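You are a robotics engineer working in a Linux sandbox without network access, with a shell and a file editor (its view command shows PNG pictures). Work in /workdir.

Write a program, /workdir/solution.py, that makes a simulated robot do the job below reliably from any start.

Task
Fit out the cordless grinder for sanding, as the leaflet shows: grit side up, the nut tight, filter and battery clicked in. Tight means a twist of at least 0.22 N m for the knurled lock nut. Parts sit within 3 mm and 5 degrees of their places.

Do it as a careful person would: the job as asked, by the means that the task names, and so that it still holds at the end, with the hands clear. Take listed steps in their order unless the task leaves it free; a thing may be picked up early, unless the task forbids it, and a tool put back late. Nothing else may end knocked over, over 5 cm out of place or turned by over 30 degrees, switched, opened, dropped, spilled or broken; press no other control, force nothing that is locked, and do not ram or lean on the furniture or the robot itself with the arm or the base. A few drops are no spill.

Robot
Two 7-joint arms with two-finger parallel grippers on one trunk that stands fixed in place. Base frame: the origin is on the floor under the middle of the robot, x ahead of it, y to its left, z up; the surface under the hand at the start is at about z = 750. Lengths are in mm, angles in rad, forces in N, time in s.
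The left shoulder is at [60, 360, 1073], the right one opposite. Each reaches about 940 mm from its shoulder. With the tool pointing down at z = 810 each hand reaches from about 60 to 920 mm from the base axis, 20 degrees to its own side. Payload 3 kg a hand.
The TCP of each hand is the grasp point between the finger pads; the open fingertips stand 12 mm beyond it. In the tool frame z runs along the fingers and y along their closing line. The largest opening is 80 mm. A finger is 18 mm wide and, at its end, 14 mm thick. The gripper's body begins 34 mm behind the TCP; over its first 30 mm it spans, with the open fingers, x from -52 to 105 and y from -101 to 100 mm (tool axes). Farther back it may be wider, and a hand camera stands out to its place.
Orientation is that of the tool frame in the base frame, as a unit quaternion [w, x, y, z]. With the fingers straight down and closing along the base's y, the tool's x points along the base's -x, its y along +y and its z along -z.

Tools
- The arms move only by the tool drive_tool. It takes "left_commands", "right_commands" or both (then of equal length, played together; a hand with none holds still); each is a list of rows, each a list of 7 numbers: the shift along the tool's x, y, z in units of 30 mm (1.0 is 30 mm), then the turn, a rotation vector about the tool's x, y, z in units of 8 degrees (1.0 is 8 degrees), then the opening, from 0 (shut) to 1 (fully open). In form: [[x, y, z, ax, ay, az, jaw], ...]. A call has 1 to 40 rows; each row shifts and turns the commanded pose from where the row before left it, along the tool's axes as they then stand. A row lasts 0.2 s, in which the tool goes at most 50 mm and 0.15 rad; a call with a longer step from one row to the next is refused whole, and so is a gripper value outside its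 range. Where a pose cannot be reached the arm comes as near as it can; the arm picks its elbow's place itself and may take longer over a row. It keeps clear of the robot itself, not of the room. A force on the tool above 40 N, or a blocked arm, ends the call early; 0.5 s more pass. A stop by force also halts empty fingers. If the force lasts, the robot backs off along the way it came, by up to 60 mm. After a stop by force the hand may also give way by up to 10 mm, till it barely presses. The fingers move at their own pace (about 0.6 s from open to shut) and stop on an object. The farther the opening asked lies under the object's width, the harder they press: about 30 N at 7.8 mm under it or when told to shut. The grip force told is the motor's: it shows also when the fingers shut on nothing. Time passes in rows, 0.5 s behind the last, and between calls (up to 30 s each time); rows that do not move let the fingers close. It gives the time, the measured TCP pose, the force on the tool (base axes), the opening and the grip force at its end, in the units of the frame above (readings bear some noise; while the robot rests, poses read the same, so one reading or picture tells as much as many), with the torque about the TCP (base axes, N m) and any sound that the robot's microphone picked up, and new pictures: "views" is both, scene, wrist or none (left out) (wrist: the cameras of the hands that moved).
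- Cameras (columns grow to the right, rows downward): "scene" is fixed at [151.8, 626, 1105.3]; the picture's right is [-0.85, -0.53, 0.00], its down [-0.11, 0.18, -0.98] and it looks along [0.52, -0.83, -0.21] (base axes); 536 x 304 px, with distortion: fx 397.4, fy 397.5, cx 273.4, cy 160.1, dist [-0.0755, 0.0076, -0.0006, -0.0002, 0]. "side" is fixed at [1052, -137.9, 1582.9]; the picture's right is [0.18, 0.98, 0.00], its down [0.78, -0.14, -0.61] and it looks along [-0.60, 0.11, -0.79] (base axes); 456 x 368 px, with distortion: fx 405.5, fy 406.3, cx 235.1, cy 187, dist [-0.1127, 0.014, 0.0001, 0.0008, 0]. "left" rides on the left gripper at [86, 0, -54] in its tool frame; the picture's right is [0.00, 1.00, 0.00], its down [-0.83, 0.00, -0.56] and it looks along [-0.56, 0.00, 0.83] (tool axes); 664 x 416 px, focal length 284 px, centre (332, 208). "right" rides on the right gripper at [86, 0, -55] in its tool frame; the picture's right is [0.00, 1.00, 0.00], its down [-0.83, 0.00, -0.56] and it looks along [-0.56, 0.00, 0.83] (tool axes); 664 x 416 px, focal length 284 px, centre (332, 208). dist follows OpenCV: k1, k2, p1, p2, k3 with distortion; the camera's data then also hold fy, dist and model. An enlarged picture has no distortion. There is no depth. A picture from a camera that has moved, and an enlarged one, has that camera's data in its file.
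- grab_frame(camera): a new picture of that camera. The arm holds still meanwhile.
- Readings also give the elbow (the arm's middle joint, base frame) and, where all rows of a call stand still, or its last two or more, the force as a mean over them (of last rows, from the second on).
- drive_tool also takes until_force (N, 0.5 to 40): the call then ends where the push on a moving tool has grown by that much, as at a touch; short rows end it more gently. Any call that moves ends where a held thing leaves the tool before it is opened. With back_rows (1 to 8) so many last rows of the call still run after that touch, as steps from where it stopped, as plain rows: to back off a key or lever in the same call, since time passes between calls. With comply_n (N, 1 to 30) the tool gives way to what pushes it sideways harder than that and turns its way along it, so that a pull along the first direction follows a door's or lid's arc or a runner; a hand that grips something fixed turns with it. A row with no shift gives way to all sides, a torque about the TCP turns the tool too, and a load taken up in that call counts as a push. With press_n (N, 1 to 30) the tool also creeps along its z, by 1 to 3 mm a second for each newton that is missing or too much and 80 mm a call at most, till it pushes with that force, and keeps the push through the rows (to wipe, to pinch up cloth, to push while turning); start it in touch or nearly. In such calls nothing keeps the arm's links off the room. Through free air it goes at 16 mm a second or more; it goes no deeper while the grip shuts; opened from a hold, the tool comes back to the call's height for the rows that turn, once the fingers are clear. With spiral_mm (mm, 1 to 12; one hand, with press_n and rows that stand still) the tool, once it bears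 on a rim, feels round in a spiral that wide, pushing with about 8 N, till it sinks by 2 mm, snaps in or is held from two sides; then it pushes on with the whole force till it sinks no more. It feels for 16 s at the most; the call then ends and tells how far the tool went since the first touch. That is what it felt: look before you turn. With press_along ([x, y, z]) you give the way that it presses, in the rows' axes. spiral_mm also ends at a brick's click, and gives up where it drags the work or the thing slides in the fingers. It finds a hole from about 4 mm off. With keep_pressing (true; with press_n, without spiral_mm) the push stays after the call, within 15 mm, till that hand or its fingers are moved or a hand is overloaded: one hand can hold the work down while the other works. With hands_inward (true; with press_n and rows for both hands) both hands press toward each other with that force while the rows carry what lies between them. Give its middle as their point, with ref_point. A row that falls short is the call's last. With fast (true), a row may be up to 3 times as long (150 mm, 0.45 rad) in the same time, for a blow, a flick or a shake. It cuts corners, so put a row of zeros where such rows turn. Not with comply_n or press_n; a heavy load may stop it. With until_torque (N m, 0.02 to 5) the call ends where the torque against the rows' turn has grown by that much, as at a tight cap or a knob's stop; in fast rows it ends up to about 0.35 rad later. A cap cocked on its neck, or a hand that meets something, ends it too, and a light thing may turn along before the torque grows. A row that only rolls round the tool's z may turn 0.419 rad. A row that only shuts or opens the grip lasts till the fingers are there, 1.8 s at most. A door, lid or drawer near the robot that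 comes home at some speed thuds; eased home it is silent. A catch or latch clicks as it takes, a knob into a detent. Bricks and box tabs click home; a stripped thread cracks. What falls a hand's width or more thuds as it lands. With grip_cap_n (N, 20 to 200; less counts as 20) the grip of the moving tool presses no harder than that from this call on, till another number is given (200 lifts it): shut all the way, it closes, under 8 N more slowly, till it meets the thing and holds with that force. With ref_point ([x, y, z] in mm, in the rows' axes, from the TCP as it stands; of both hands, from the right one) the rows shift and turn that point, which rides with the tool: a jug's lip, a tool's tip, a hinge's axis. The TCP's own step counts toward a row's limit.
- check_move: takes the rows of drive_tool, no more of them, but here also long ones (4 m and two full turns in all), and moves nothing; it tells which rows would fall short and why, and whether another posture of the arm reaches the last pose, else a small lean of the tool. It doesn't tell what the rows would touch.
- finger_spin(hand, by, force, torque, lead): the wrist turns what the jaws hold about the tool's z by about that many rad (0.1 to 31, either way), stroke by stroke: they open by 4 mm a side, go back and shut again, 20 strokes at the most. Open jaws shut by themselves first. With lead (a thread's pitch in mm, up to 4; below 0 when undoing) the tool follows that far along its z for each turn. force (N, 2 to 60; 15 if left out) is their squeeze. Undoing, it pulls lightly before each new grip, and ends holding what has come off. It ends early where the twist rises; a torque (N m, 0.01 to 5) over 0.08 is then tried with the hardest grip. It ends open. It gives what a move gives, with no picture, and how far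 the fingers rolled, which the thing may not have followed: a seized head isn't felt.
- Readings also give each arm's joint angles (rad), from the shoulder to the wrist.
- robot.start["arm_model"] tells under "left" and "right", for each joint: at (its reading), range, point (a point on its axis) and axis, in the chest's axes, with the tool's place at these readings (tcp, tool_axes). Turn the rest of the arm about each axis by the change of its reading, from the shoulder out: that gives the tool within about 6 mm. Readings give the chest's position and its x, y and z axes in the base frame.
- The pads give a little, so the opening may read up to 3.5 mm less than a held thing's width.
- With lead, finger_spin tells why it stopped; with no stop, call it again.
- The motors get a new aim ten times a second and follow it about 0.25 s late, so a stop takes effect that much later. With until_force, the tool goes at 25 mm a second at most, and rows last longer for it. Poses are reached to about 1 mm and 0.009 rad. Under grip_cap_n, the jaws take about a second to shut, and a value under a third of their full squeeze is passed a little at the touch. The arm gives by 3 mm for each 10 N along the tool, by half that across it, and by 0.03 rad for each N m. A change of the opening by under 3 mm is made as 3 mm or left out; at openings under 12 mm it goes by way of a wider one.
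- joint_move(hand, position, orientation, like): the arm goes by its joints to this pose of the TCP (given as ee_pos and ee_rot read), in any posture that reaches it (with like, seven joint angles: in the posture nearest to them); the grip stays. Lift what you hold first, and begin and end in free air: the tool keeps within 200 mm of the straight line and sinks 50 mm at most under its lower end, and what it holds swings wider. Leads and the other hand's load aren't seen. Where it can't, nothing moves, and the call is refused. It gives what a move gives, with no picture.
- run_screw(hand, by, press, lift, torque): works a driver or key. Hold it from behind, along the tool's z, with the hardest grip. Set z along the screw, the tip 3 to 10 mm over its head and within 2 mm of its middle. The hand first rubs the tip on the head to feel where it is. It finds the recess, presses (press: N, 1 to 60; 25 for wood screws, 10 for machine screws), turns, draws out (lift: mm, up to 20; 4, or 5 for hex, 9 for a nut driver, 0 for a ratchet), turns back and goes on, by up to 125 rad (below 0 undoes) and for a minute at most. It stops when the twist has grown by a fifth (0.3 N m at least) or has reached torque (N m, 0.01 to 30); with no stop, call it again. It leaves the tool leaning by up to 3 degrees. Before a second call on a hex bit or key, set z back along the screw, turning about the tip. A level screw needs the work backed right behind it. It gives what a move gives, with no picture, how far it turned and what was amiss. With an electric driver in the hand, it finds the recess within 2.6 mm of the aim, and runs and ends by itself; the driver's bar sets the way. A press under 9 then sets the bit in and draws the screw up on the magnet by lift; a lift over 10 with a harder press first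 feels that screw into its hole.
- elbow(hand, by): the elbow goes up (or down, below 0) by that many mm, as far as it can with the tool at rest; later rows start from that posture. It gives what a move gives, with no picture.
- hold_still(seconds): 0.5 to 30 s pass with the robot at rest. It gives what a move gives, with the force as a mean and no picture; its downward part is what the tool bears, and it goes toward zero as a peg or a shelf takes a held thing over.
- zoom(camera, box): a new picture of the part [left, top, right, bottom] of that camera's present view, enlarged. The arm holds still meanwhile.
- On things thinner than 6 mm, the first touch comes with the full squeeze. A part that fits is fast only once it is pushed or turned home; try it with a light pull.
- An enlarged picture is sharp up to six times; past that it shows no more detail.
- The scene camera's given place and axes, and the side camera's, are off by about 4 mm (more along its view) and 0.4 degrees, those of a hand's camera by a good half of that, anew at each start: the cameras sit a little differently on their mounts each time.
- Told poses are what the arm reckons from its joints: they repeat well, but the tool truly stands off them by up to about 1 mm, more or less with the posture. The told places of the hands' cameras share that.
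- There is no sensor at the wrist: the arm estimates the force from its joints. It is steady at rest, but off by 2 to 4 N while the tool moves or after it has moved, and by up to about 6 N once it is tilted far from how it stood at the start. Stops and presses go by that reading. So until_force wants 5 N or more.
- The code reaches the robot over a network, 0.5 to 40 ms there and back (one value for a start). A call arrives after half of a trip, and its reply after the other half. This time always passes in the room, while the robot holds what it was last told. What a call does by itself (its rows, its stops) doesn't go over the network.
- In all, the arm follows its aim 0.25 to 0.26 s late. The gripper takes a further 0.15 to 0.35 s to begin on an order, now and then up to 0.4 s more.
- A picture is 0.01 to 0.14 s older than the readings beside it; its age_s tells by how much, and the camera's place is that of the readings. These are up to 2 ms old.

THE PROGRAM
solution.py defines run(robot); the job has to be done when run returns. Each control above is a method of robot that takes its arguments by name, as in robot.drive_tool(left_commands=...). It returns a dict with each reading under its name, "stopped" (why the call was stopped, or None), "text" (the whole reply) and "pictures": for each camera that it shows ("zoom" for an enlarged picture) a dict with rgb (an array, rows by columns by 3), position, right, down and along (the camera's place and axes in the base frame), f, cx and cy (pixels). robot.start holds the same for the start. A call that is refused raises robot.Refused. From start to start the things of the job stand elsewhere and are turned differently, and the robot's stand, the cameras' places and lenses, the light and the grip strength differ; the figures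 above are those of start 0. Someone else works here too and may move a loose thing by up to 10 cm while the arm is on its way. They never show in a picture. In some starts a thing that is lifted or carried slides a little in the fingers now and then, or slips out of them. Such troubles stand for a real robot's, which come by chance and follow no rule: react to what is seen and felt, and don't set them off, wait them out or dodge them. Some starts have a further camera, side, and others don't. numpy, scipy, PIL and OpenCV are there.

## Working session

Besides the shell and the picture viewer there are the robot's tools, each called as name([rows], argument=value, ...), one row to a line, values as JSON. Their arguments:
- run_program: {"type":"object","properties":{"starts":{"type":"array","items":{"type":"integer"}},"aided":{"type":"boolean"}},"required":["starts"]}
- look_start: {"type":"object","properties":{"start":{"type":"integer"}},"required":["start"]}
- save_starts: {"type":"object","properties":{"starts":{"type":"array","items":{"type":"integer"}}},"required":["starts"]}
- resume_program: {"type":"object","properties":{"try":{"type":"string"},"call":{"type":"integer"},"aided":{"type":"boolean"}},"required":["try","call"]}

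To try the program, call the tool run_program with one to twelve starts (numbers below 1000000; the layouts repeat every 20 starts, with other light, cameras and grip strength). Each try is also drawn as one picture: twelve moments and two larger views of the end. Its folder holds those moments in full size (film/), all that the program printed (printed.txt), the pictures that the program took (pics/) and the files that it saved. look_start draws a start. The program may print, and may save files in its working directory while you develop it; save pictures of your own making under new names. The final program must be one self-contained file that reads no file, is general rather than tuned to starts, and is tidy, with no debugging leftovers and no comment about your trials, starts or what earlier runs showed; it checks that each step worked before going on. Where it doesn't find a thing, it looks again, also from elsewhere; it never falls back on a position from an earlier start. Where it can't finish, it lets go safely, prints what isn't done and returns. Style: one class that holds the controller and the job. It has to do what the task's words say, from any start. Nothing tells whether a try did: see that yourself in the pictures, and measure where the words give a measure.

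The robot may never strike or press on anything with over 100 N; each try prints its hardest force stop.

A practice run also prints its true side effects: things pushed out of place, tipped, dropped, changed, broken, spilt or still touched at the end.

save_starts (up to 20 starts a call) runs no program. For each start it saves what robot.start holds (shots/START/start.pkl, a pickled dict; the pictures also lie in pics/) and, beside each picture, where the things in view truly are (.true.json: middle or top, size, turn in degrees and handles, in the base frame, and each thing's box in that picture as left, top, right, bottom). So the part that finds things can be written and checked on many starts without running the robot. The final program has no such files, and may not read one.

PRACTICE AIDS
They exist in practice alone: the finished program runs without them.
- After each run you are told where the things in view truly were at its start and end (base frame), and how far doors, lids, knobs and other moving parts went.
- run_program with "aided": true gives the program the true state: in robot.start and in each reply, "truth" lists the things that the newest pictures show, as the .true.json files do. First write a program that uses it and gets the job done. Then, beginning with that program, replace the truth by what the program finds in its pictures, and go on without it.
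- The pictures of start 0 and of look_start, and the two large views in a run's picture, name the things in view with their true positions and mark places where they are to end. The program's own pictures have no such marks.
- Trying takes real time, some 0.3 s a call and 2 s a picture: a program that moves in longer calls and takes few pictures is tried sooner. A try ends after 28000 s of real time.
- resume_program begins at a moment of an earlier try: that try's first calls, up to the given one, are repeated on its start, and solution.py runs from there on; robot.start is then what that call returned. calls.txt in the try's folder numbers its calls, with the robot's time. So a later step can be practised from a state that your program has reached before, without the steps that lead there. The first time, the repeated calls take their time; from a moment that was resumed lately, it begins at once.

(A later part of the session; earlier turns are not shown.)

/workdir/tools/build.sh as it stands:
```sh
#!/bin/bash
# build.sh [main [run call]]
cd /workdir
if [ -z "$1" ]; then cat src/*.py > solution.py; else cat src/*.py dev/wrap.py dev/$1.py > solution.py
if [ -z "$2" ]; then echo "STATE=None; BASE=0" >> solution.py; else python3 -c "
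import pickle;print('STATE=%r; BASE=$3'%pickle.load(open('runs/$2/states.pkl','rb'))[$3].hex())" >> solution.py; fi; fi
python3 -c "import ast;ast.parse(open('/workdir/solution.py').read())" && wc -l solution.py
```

```bash
cd /workdir && cat src/c_vision.py src/d_plan.py
```

```text
# ---------------------------------------------------------------- pictures

def make_view(picture, tool, opening, offset=np.eye(4), mount=np.eye(4), white=200.0):
    """A picture with its camera; offset and mount are how far the arm and the camera stand off their told poses."""
    told = frame(picture["position"], np.column_stack([picture[k] for k in ("right", "down", "along")]))
    camera = offset @ told @ mount
    rgb = np.asarray(picture["rgb"], np.float32)
    tone = cv2.GaussianBlur(np.sqrt(rgb + 10), (0, 0), 0.8)
    hsv = cv2.cvtColor(cv2.GaussianBlur(rgb / np.float32(white), (0, 0), 1.2), cv2.COLOR_RGB2HSV)
    return Record(rgb=rgb, tone=tone, hsv=hsv, camera=camera, eye=camera[:3, 3], f=picture["f"],
                  centre=np.array([picture["cx"], picture["cy"]]) - 0.5, size=np.array(rgb.shape[1::-1]),
                  grain=max(0.05, np.percentile(np.linalg.norm(np.diff(tone, axis=1), axis=2), 40)),
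                  tool=tool, opening=opening)


def project(view, points):
    """Pixels of points, and the mm that one pixel spans there."""
    local = (points - view.eye) @ view.camera[:3, :3]
    scale = np.maximum(local[..., 2], 1.0) / view.f
    return local[..., :2] / scale[..., None] + view.centre, scale


def in_sight(view, points, things):
    """Which points lie in the picture with no finger and none of the (shape, pose) things before them."""
    pixels, _ = project(view, points)
    seen = ((pixels > 4) & (pixels < view.size - 5)).all(1)
    for solids, pose in [(finger_solids(view.opening, 1.0), view.tool)] + [(s.solids, p) for s, p in things]:
        back = inverse(pose)
        seen[seen] = ~hidden(solids, apply(back, view.eye), apply(back, points[seen]))
    return seen


def sample(image, pixels):
    grid = pixels.astype(np.float32).reshape(len(pixels), -1, 2)
    values = cv2.remap(image, grid, None, cv2.INTER_LINEAR, borderMode=cv2.BORDER_REPLICATE)
    return values.reshape(pixels.shape[:-1] + image.shape[2:])


def picture_normals(view, across):
    """Normals in the picture of the edges whose planes of sight have these normals."""
    return unit((across @ view.camera[:3, :3])[..., :2])


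def match_edges(view, points, across, reach):
    """For each model edge point, the plane of sight of the picture's edge within reach, and its strength."""
    pixels, scale = project(view, points)
    normal = picture_normals(view, across)
    span = np.maximum(reach / scale, 2.0)
    step = 0.5 if span.max() < 12 else 1.0
    steps = step * np.arange(-int(span.max() / step) - 3, int(span.max() / step) + 4)
    line = pixels[:, None] + steps[:, None] * normal[:, None]
    along = (normal[:, ::-1] * (1, -1))[:, None]
    profile = np.mean([sample(view.tone, line + k * along) for k in (-2.4, -1.2, 0, 1.2, 2.4)], 0)
    slope = np.linalg.norm(np.gradient(profile, step, axis=1), axis=2) / view.grain
    before, here, after = slope[:, :-2], slope[:, 1:-1], slope[:, 2:]
    off = steps[1:-1] / span[:, None]
    merit = (here >= before) * (here > after) * (np.abs(off) < 1) * here / (here + 6) * np.exp(-off ** 2)
    pick = np.arange(len(points)), merit.argmax(1)
    bend = np.minimum(before[pick] - 2 * here[pick] + after[pick], -1e-6)
    shift = steps[1:-1][pick[1]] + step * np.clip(0.5 * (before[pick] - after[pick]) / bend, -0.5, 0.5)
    place = ((pixels - view.centre) * normal).sum(1) + shift
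    planes = unit(np.column_stack([normal, -place / view.f])) @ view.camera[:3, :3].T
    return planes, np.clip((here[pick] - slope.min(1) - 0.8) / 2.5, 0, 1) * (merit[pick] > 0), scale


def visible_edges(thing, pose, view, others):
    eye = apply(inverse(pose), view.eye)
    points, across, rim = map(np.concatenate, zip(outline(thing.edges, eye), barrel_outline(thing.barrels, eye)))
    points, across = apply(pose, points), across @ pose[:3, :3].T
    seen = in_sight(view, points, [(thing, pose)] + others)
    return points[seen], across[seen], rim[seen]


def fit(thing, pose, views, others, slack, reaches=(4, 2.5, 1.5, 1, 0.7), edges=visible_edges, axes=np.eye(3)):
    """Refine a pose so that the thing's edges lie on those in the views.

    slack is how far the pose is expected to be off: along the three axes and about them.
    Gives the pose, the share of the visible edges that were met, and how many were visible.
    """
    both = np.kron(np.eye(2), axes)
    firmness = both / np.r_[slack[:3], np.radians(slack[3:])] ** 2 @ both.T
    moved, first = np.zeros(6), pose
    for reach in reaches:
        found = []
        for view in views:
            points, across, rim = edges(thing, pose, view, others)
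            if len(points):
                planes, strength, scale = match_edges(view, points, across, reach)
                found.append((apply(inverse(pose), points), planes, planes @ view.eye,
                              strength, scale, np.where(rim, 1.0, 0.4)))
        if not found:
            return Record(pose=pose, support=0.0, count=0)
        points, planes, levels, strength, scale, worth = map(np.concatenate, zip(*found))
        for _ in range(4):
            middle, placed = apply(pose, thing.middle), apply(pose, points)
            miss = (placed * planes).sum(1) - levels
            weight = strength * worth / (0.2 + 2 * scale ** 2)
            weight /= (1 + (miss / np.maximum(reach / 2.5, scale)) ** 2) ** 2
            slope = np.hstack([planes, np.cross(placed - middle, planes)])
            step = -np.linalg.solve(slope.T * weight @ slope + firmness, slope.T * weight @ miss + firmness @ moved)
            pose = frame(step[:3]) @ about(middle, turn(step[3:], np.degrees(1))) @ pose
            moved += step
    if getattr(thing, "period", None) == 0:  # no picture tells how a round thing is turned about its axis
        pose = frame(pose[:3, 3], (swing(first[:3, 2], pose[:3, 2]) @ first)[:3, :3])
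    met = np.sqrt(strength) * np.exp(-(miss / (thing.rough + scale)) ** 2)
    return Record(pose=pose, support=float(met @ worth / worth.sum()), count=len(met))


def edge_distances(view):
    """For each of eight edge directions, how many pixels each pixel lies from such an edge."""
    if not hasattr(view, "distances"):
        dx, dy = (cv2.Sobel(view.tone, -1, *order) / (8 * view.grain) for order in ((1, 0), (0, 1)))
        xx, xy, yy = (cv2.GaussianBlur((a * b).sum(2), (0, 0), 0.6) for a, b in ((dx, dx), (dx, dy), (dy, dy)))
        direction = np.arctan2(2 * xy, xx - yy) / 2
        strength = 20 * np.sqrt(np.hypot(xx - yy, 2 * xy))
        strength = np.maximum(strength - cv2.medianBlur(np.uint8(np.minimum(strength, 255)), 11), 0)
        edges = cv2.Canny((strength * np.cos(direction)).astype(np.int16),
                          (strength * np.sin(direction)).astype(np.int16), 20, 50, L2gradient=True) > 0
        view.distances = np.array([
            cv2.distanceTransform(np.uint8(~(edges & (np.cos(2 * direction - k * np.pi / 4) > 0.7))), cv2.DIST_L2, 3)
            for k in range(8)])
        view.distances[:, [0, -1]] = view.distances[:, :, [0, -1]] = 99
    return view.distances


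def edge_scores(view, edges, shifts, tolerance, most=90):
    """How well the model's edges lie on the picture's for each shift of them, from 0 to 1."""
    points, across, rim = (column[::len(column) // most + 1] for column in edges)
    if not len(points):
        return np.zeros(len(shifts))
    normal = picture_normals(view, across)
    kind = np.round(np.arctan2(normal[:, 1], normal[:, 0]) * 8 / np.pi).astype(int) % 8
    pixels, scale = project(view, points + shifts[:, None])
    column, row = np.moveaxis(np.clip(pixels + 0.5, 0, view.size - 1).astype(int), -1, 0)
    miss = np.minimum(edge_distances(view)[kind, row, column], 99) * scale
    worth = np.where(rim, 1.0, 0.5)
    return np.exp(-(miss / (tolerance + 0.5 * scale)) ** 2) @ worth / worth.sum()


def grid(reach, step, height=0):
    """Shifts on a square grid, on several levels if a height is given."""
    side, levels = np.arange(-reach, reach + 0.01, step), np.arange(-height, height + 0.01, step)
    return np.stack(np.meshgrid(side, side, levels), -1).reshape(-1, 3)


def finger_edges(_thing, pose, view, _others):
    ends = FINGER_EDGES + view.opening / 2 * Y
    ends = apply(pose, np.vstack([ends, ends * (1, -1, 1)]))
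    points = np.vstack([np.linspace(a, b, 16) for a, b in ends])
    across = unit(np.cross(np.repeat(ends[:, 1] - ends[:, 0], 16, axis=0), view.eye - points))
    return points, across, np.ones(len(points), bool)


def find_mount(view):
    """How far a hand's camera stands off its told pose, from where it sees the open fingers."""
    shifts = grid(8, 0.8, 8) @ view.tool[:3, :3].T
    scores = edge_scores(view, finger_edges(None, view.tool, view, None), shifts, 0.6)
    found = fit(Record(middle=np.zeros(3), rough=0.5), frame(shifts[scores.argmax()]) @ view.tool, [view], None,
                (3, 3, 3, 0.2, 0.2, 0.2), (1.2, 0.8, 0.6), finger_edges)
    return inverse(view.camera) @ view.tool @ inverse(found.pose) @ view.camera, found.support


def white_of(view):
    """The colour that the pale bench has in this view."""
    pixels = view.rgb[::3, ::3].reshape(-1, 3)
    low, high = np.percentile(pixels.min(1), (88, 98))
    return np.median(pixels[(pixels.min(1) >= low) & (pixels.min(1) <= high)], axis=0)


def colour_share(colour, points, view, others):
    """The share of the points in sight that show the colour, or None if none is in sight."""
    column, row = project(view, points[in_sight(view, points, others)])[0].round().astype(int).T
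    return float(np.mean(colour(view.hsv[row, column]))) if len(row) else None


def contrast(thing, pose, view, others):
    """How much the thing's colour differs from that around it."""
    points, across, rim = visible_edges(thing, pose, view, others)
    inside = apply(pose, thing.skin)
    inside, around = inside[in_sight(view, inside, others)], (points + 4 * across)[rim]
    if not (len(inside) and len(around)):
        return 0.0
    inside, around = (sample(view.tone, project(view, group)[0]) for group in (inside, around))
    return np.median(np.linalg.norm(around - np.median(inside, axis=0), axis=1))


def share_in_sight(thing, pose, view, others):
    return in_sight(view, apply(pose, thing.skin), others).mean()


def rate(thing, found, view, others):
    """Add to a fit its merit: edges met, in the right colours.  The disc's colour tells which face shows."""
    found.merit = found.support * min(1.0, found.count / 30)
    toward = view.eye - found.pose[:3, 3]
    slant = angle(toward, found.pose[:3, 2])
    if hasattr(thing, "colour") and not (thing.by_rim and 80 < slant < 100):
        skin = apply(found.pose, thing.skin)
        share = colour_share(thing.colour, skin, view, others) or 0
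        if thing is DISC and share and (colour_share(GRIT, skin, view, others) > share / 2) != (slant < 90):
            found.pose = found.pose @ about(thing.middle, turn(X, 180))
        found.merit *= min(1.0, 0.3 + 1.4 * share)
        found.merit *= min(1.0, 0.5 + 0.8 * contrast(thing, found.pose, view, others))
    if hasattr(thing, "button"):
        facing = angle(toward, found.pose[:3, 1]) < 72
        share = colour_share(ORANGE, apply(found.pose, thing.button), view, others) if facing else None
        found.merit *= 1.0 if share is None else 0.75 + 0.3 * share
    return found


def best_pose(thing, guesses, views, others, slack, tolerance, tries=6, axes=np.eye(3)):
    """Score (pose, shifts) guesses coarsely, refine the most promising ones and give the best."""
    stride = len(thing.edges) // 250 * 2 + 1
    sparse = Record(edges=thing.edges[::stride], barrels=thing.barrels[::stride], solids=thing.solids)
    ranked = []
    for pose, shifts in guesses:
        scores = sum(edge_scores(view, visible_edges(sparse, pose, view, []), shifts, tolerance) for view in views)
        for _ in range(3):
            peak = shifts[scores.argmax()]
            ranked.append((scores.max(), frame(peak) @ pose))
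            scores[np.abs(shifts - peak).max(1) < 1.5 * tolerance] = 0
    ranked.sort(key=lambda entry: -entry[0])
    reaches = np.geomspace(1.6 * tolerance, 0.7, 6)
    fits = [fit(thing, pose, views, others, slack, reaches, axes=axes) for _, pose in ranked[:tries]]
    return best(rate(thing, found, views[0], others) for found in fits)


def best(fits):
    return max(fits, key=lambda found: found.merit)


def polish(thing, found, view, others):
    """Try for a clearly better fit from the twins of a pose, and from poses that are turned a little either way."""
    turns = [about(thing.middle, turn(axis, degrees)) for degrees in (-16, 16, -8, 8, -8, 8)
             for axis in ((X, Y, Z) if thing.period else (X, Y))]
    for changes in [thing.twins, *([change] for change in turns), thing.twins]:
        tries = [fit(thing, found.pose @ change, [view], others, (5, 5, 3, 10, 10, 10), (5, 4, 3, 2, 1.5, 1, 0.7))
                 for change in changes]
        other = best([found] + [rate(thing, other, view, others) for other in tries])
        found = other if other.merit > found.merit + 0.03 else found
    return found


def settle_yaw(found, view, others):
    """The best of the guard's fits from poses turned about its axis, which only its few end edges tell apart."""
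    fits = (fit(GUARD, found.pose @ turn(Z, yaw), [view], others, (1, 1, 1, 1, 1, 3), (1.5, 1, 0.7, 0.5))
            for yaw in np.arange(-10, 11, 2.5))
    return best(rate(GUARD, other, view, others) for other in fits)


def find_kit(views):
    """The kit's pose, searched about the largest purple patch."""
    patches = []
    for view in views:
        mask = cv2.morphologyEx(np.uint8(PURPLE(view.hsv)), cv2.MORPH_OPEN, np.ones((3, 3)))
        _, _, stats, middles = cv2.connectedComponentsWithStats(cv2.dilate(mask, np.ones((7, 7))))
        for area, pixel in zip(stats[1:, 4], middles[1:]):
            ray = view.camera[:3, :3] @ np.r_[(pixel - view.centre) / view.f, 1]
            patches.append((area, view.eye + ray * (BENCH_Z + 18 + PURPLE_MIDDLE[2] - view.eye[2]) / ray[2]))
    if not patches:
        return Record(merit=0.0)
    place = max(patches, key=lambda patch: patch[0])[1]
    guesses = [(frame(place) @ turn(Z, yaw) @ frame(-PURPLE_MIDDLE), grid(48, 4, 4)) for yaw in range(0, 360, 4)]
    return best_pose(KIT, guesses, views, [], (10, 10, 10, 0.05, 0.05, 5), 4, tries=3)


def relief(kit, things):
    """A function that tells how high the bench and the things on it are at points of the kit's frame."""
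    def cell(points):
        x, y = (np.clip(points[..., i] / 3 + 200.5, 0, 449).astype(int) for i in (0, 1))
        return x, y

    heights = np.full((450, 450), -18, np.float32)
    for thing, pose in things:
        if not hasattr(thing, "fine_skin"):
            thing.fine_skin = np.vstack([surface_samples(solid, 3) for solid in thing.solids])
        points = apply(inverse(kit) @ pose, thing.fine_skin)
        np.maximum.at(heights, cell(points), np.float32(points[:, 2]))
    heights = cv2.morphologyEx(heights, cv2.MORPH_CLOSE, np.ones((3, 3)))
    return lambda points: heights[cell(points)]


def resting_guesses(thing, rests, kit, ground, spot, reach, step):
    """The ways in which a part can lie near a spot of the kit's frame: leaning where that lowers it."""
    skin = thing.skin[::len(thing.skin) // (900 if thing.by_rim else 300) * 2 + 1]
    around = ground(spot + grid(reach + np.ptp(skin, axis=0).max() / 2, 3))
    leans = FLAT + [turn(turn(Z, way)[:3, 0], lean) for lean in thing.leans
                    for way in range(0, 360, 15 if thing.by_rim else 45 if thing.period else 30)
                    if np.ptp(around) > 4 and rests is not ON_EDGE]
    flat = grid(reach, step)
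    for rest, yaw in itertools.product(rests, range(0, thing.period or 1, 15)):
        poses = frame(spot * (1, 1, 0)) @ leans @ turn(Z, yaw) @ rest @ frame(-thing.middle)
        heights = np.array([(ground(points + flat[:, None]) - points[:, 2]).max(1)
                            for points in (apply(pose, skin) for pose in poses)])
        lowest = heights <= np.minimum(heights.min(0) + (0 if thing.period else np.ptp(skin) / 20), heights[0] - 2)
        lowest[0] = True
        for pose, height, keep in zip(poses, heights, lowest):
            if keep.any():
                yield kit @ frame(height[keep].mean() * Z) @ pose, (
                    flat[keep] + (height[keep] - height[keep].mean())[:, None] * Z) @ kit[:3, :3].T


def likely_spots(thing, kit, ground, view, others, most, near=None):
    """Spots of the kit's frame where the view shows the part's colour on nothing that is known."""
    cell, size = 4, np.ptp(thing.skin, axis=0)
    cells = np.stack(np.meshgrid(np.arange(-290, 230, cell), np.arange(-270, 550, cell), 0.0), -1)[:, :, 0]
    cells[..., 2] = ground(cells) + size.min() / 2 + 1
    points = apply(kit, cells.reshape(-1, 3))
    shown = in_sight(view, points, others)
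    column, row = project(view, points[shown])[0].round().astype(int).T
    near_edges = (edge_distances(view)[:, row, column] < 0.6 * size.max()).mean(0)
    plan = np.uint8(15 * sample(view.tone, project(view, apply(kit, cells))[0]))
    behind = cv2.medianBlur(plan, int(1.3 * size.max() / cell) * 2 + 1)
    chance = np.minimum(np.linalg.norm(np.float32(plan) - behind, axis=2) / 20, 1).ravel() ** 2 * shown
    chance[shown] *= thing.colour(view.hsv[row, column]) * near_edges ** 2
    chance = cv2.GaussianBlur(chance.reshape(cells.shape[:2]), (0, 0), size.max() / 4.5 / cell)
    chance /= 1 + (np.maximum(distance(BOARD, cells * (1, 1, 0)), 0) / 160) ** 2
    if near is not None:
        chance /= np.sqrt(1 + ((cells - near)[..., :2] ** 2).sum(2) / 100 ** 2)
    spots = []
    while len(spots) < most and chance.max() > 0.05:
        spots.append(cells.reshape(-1, 3)[chance.argmax()])
        chance[np.abs(cells - spots[-1])[..., :2].max(-1) < 34] = 0
    return spots


def distinctness(thing, pose, view, others):
    """How much better a pose meets the picture's edges than it would if shifted: little on stripes or rough things."""
    points, across, rim = visible_edges(thing, pose, view, others)
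    if not len(points):
        return 0.0
    worth, tolerance, supports = np.where(rim, 1.0, 0.4), thing.rough + project(view, points)[1], []
    for way in [0 * X] + [(view.camera @ turn(Z, a))[:3, 0] for a in range(0, 360, 45)]:
        shifted = points + max(3.5, 2.5 * tolerance.mean()) * way
        planes, strength, _ = match_edges(view, shifted, across, 0.7)
        miss = ((shifted - view.eye) * planes).sum(1)
        supports.append(np.sqrt(strength) * np.exp(-(miss / tolerance) ** 2) @ worth / worth.sum())
    return supports[0] - max(supports[1:])


def find_resting(thing, kit, ways, spot, view, others, reach, tries):
    """The best pose of a part that lies within reach of a spot, in one of the (ground, rests) ways."""
    step, fits = 2 if np.ptp(thing.skin) < 50 else 4, []
    around = spot + grid(reach + np.ptp(thing.skin) / 2, 3)
    for ground, rests in {(ground(around).tobytes(), id(rests)): (ground, rests) for ground, rests in ways}.values():
        guesses = resting_guesses(thing, rests, kit, ground, spot, reach, step)
        found = best_pose(thing, guesses, [view], others, (5, 5, 1.5, 1, 1, 10), 0.75 * step, tries)
        found = polish(thing, found, view, others) if reach < 20 else found
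        if is_small_ring(thing):
            found.merit *= min(1.0, 0.55 + 2 * distinctness(thing, found.pose, view, others))
        if room(apply(found.pose, thing.skin), others) < -4 or share_in_sight(thing, found.pose, view, others) < 0.6:
            found.merit *= 0.5
        fits.append(found)
    return best(fits)


# ---------------------------------------------------------------- room and reach

SIDES = {"left": 1, "right": -1}
OTHER = {"left": "right", "right": "left"}
REST = {"left": [400, 390, 1150], "right": [400, -550, 1150]}
REST_JOINTS = [0.0, -0.6, 0.0, 2.4, 0.0, 1.3, 0.0]
# The bench, and the room that the hand leaves to other people's things beside the board.
BENCH_TOP = box((-500, 450), (-300, 1200), (-60, -18))
BENCH = Record(solids=[BENCH_TOP, box(140, (482, 520), (-18, -13)), ring(52, (-18, 85), (-70, 585)),
                       box((-70, 300), (552, 1200), (-18, 56)), box((-110, 300), (660, 1200), (-18, 270))])
# Where to look for loose parts, where there is room for one on the board and on the bench,
# and where a flat one juts over the board's edge.
LOOKOUTS = [(20, 370, 0), (-20, -90, 0), (-60, 120, 0)]
SPARE_PLACES = [(-92, y, 0) for y in range(40, 350, 60)] + [
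    (-30, 325, 0), (30, 325, 0), (90, 280, 0), (60, 260, 0), (-60, -160, 0), (0, -160, 0)]
BENCH_PLACES = [(-200, y, -18) for y in range(-100, 480, 40)]
EDGE_PLACES = [(-108, y, 0) for y in range(-140, 350, 40)] + [(x, -183, 0) for x in range(-70, 120, 30)]
SURE, LIKELY = 0.82, 0.6   # merits of a fit: enough to find a part, enough to confirm a known one
STAND_OFF = 45             # how far behind a grip the hand stops to look
SPARE = 14                 # how much wider than a part the fingers open about it
NEIGHBOURLY = 190          # how near a loose part may be in the way of a grip on another
ATTEMPTS = 8
PITCH, TIGHT = 1.5, 0.3    # the spindle's thread, and the torque for the nut in N m
NUT_GRIP_Z = 125.5         # the height of the hand that turns the nut
FEELERS = [(0, 0, 0)] + [apply(turn(Z, 137.5 * k), 0.55 * np.sqrt(k) * X) for k in range(1, 12)]


def room(points, things, limit=25.0):
    """The least distance from the points to the (shape, pose) things, up to a limit."""
    for thing, pose in things:
        local = apply(inverse(pose), points)
        low, high = local.min(0), local.max(0)
        for solid in thing.solids:
            reach = solid.half + max(limit, 0)
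            if (low < solid.centre + reach).all() and (high > solid.centre - reach).all():
                near = local[local[:, 2] < solid.centre[2] + reach[2]]
                limit = min(limit, distance(solid, near).min())
    return limit


def drag_ends(start, radius, goals, floor, things):
    """Where a round part can be slid to in a straight line, so that it has less far to go to a goal; best first."""
    def squeeze(begin, ends):
        line = np.linspace(begin, ends, 40)
        free = [distance(solid, apply(inverse(pose), line)) for thing, pose in things for solid in thing.solids
                if solid is not floor and solid is not BENCH_TOP]
        return np.maximum(radius - np.min(free, axis=(0, 1)), 0)

    def remaining(point):
        return (np.linalg.norm(goals - point, axis=1) + 10 * squeeze(point, goals)).min()

    ends = np.vstack([goals, [start + way * turn(Z, a)[:3, 0] for a in ALL_ROUND for way in (25, 50, 80, 120)]])
    ends = ends[(squeeze(start, ends) <= squeeze(start, start) + 1)
                & (np.abs(ends - floor.centre) < floor.half - 20)[:, :2].all(1)]
    gains = remaining(start) - np.array([remaining(end) + np.linalg.norm(end - start) / 2 for end in ends])
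    return [ends[i] for i in np.argsort(-gains) if gains[i] > 8]


def arm_posture(hand, tool):
    """Roughly where the wrist's joints and the elbow stand for a tool pose, and the wrist's angles."""
    shoulder = np.array([60, 360 * SIDES[hand], 1073])
    along, wrist = tool[:3, 2], apply(tool, (0, 0, -207))
    joint = wrist
    for _ in range(3):
        span, line = np.linalg.norm(joint - shoulder), unit(joint - shoulder)
        ahead = np.clip((span ** 2 + 327 ** 2 - 393 ** 2) / (2 * span), -326, 326)
        elbow = shoulder + ahead * line + np.sqrt(327 ** 2 - ahead ** 2) * unit(Z - line[2] * line)
        back = unit(np.cross(along, np.cross(elbow - wrist, along)))
        joint = wrist + 88 * back
    roll = SIDES[hand] * np.degrees(np.arctan2(back @ tool[:3, 1], back @ tool[:3, 0]))
    return Record(span=np.linalg.norm(joint - shoulder), roll=(roll + 225) % 360 - 225,
                  bend=np.degrees(np.arctan2((elbow - joint) @ back, (joint - elbow) @ along)),
                  twist=angle(np.cross(along, back), np.cross(elbow - shoulder, joint - elbow)),
                  links=np.array([wrist, wrist - 35 * along, joint, joint + 65 * np.cross(along, back),
                                  0.7 * joint + 0.3 * elbow, 0.35 * joint + 0.65 * elbow, elbow]))


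def strain(hand, tool, least_bend=-15):
    """How awkward a tool pose is for an arm; infinite where it is out of reach."""
    arm = arm_posture(hand, tool)
    if not (250 < arm.span < 712 and -195 < arm.roll < 105 and least_bend < arm.bend < 165 and arm.twist < 140):
        return np.inf
    return (max(0, arm.span - 660) / 10 + max(0, 25 - arm.bend) ** 2 / 50 + max(0, arm.twist - 105) / 3
            + max(0, abs(arm.roll + 45) - 120) / 10 + abs(arm.roll) / 200)


def seats_of(part):
    """The poses in which a part sits rightly on the grinder, as targets that cost nothing."""
    return [(part.seat @ turn(Z, yaw), 0) for yaw in range(0, 360, part.period or 15)]


def even_roll(hand, poses):
    """A way through the poses on which the wrist rolls evenly from its first angle to its last."""
    way = [poses[0]] + subdivide(poses, 120, 30)
    rolls = np.array([arm_posture(hand, pose).roll for pose in way])
    excess = rolls - np.linspace(rolls[0], rolls[-1], len(way))
    return [pose @ turn(Z, SIDES[hand] * degrees) for pose, degrees in zip(way, excess)]


def fingers_down(tool):
    return about(tool[:3, 3], swing(tool[:3, 2], -Z)) @ tool


def routes(hand, start, goal):
    """Groups of ways between two poses; a way has up to three legs: up, across and down.

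    On later ones the fingers point down in between, which keeps the wrist off its stops.  The last are drawn by lot.
    """
    def route(between, rises):
        way = even_roll(hand, [frame(rise * Z) @ pose for pose, rise in zip([start, *between, goal], rises)])
        return [way[:1], way[1:], [goal]]

    half, dice = blend(start, goal, 0.5), np.random.default_rng(0)
    yield [[[goal]]]
    for back, between in itertools.product((0, 80), (
            [half], [fingers_down(half)], [fingers_down(start), fingers_down(goal)])):
        heights = np.array([start, *between, goal])[:, 2, 3]
        yield (route(frame(-back * X) @ between, heights.max() + more - heights) for more in (0, 25, 50, 80, 120, 180))
    for size in np.repeat([100, 150, 200, 250], 4):
        yield (route([frame(dice.uniform(-0.7, 0.7, 3) * (size, size, 0)) @ blend(half, fingers_down(half), share)],
                     dice.uniform(0, size, 3)) for share in np.linspace(0, 1, 15))


def aim(target, way, lean, yaw):
    """The tool pose whose camera looks at a point from this far, leaning from straight down toward yaw."""
    upright = turn(Z, yaw) @ turn(Y, 34 - lean) @ DOWN
    return frame(target - apply(upright @ CAMERA, way * Z)) @ upright
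```

```bash
cd /workdir && tools/build.sh && awk 'length>120' solution.py | wc -l && python3 -m pyflakes solution.py 2>&1 | head; grep -n "trial\|start 0\|debug\|TODO" solution.py | head; tail -c 200 solution.py; cat tools/lg.sh; for s in 2 3 10 11 7; do echo == $s; grep -v "^\s*$" runs/052_start$s/printed.txt | grep -i "fitting\|trouble\|not in place\|chaos" | head -12; done
```

```text
1840 solution.py
0
python3.13: No module named pyflakes
ot in self.fitted or part is GUARD and not level]
        print("Not in place: " + ", ".join(undone) + "." if undone else "The grinder is fitted out.")


def run(robot):
    GrinderJob(robot).run()


#!/bin/bash
# lg.sh run [from-pattern]
sed -e 's/\([^] ]\)  */\1 /g; s/\[ /[/g; s/ \]/]/g; s/ -> $//; s/\]  */] /g' /workdir/runs/$1/log.txt | cut -c1-${W:-210}
== 2
Fitting the fibre disc: the fibre disc slipped out of the fingers.
Fitting the fibre disc: the fingers did not get hold of the fibre disc.
Fitting the fibre disc: the fibre disc is no longer where it was.
Fitting the fibre disc: the fibre disc is no longer where it was.
Fitting the fibre disc: the fibre disc is no longer where it was.
Fitting the fibre disc: the fibre disc is no longer where it was.
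Fitting the fibre disc: the fibre disc is no longer where it was.
Fitting the fibre disc: the fibre disc is no longer where it was.
Trouble: the fibre disc could not be fitted.
Not in place: fibre disc, lock nut, filter, battery.
== 3
Fitting the fibre disc: the fibre disc slipped out of the fingers.
Fitting the fibre disc: there is no room to grip the fibre disc.
Fitting the fibre disc: there is no room to grip the fibre disc.
Fitting the fibre disc: there is no room to grip the fibre disc.
Fitting the fibre disc: there is no room to grip the fibre disc.
Fitting the fibre disc: there is no room to grip the fibre disc.
Fitting the fibre disc: there is no room to grip the fibre disc.
Fitting the fibre disc: there is no room to grip the fibre disc.
Trouble: the fibre disc could not be fitted.
Not in place: fibre disc, lock nut, filter, battery.
== 10
Fitting the fibre disc: the fibre disc slipped out of the fingers.
Fitting the fibre disc: there is no room to grip the fibre disc.
Fitting the fibre disc: there is no room to grip the fibre disc.
Fitting the fibre disc: there is no room to grip the fibre disc.
Fitting the fibre disc: there is no room to grip the fibre disc.
Fitting the fibre disc: there is no room to grip the fibre disc.
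Fitting the fibre disc: there is no room to grip the fibre disc.
Fitting the fibre disc: there is no room to grip the fibre disc.
Trouble: the fibre disc could not be fitted.
Not in place: fibre disc, lock nut, filter, battery.
== 11
Fitting the fibre disc: the fibre disc slipped out of the fingers.
Fitting the fibre disc: the fibre disc is not to be found.
Fitting the fibre disc: the fibre disc is not to be found.
Fitting the fibre disc: the fibre disc is not to be found.
Fitting the fibre disc: the fibre disc is not to be found.
Fitting the fibre disc: the fibre disc is not to be found.
Fitting the fibre disc: the fibre disc is not to be found.
Fitting the fibre disc: the fibre disc is not to be found.
Trouble: the fibre disc could not be fitted.
Not in place: fibre disc, lock nut, filter, battery.
== 7
Fitting the fibre disc: the left hand fell short by 20 mm.
```

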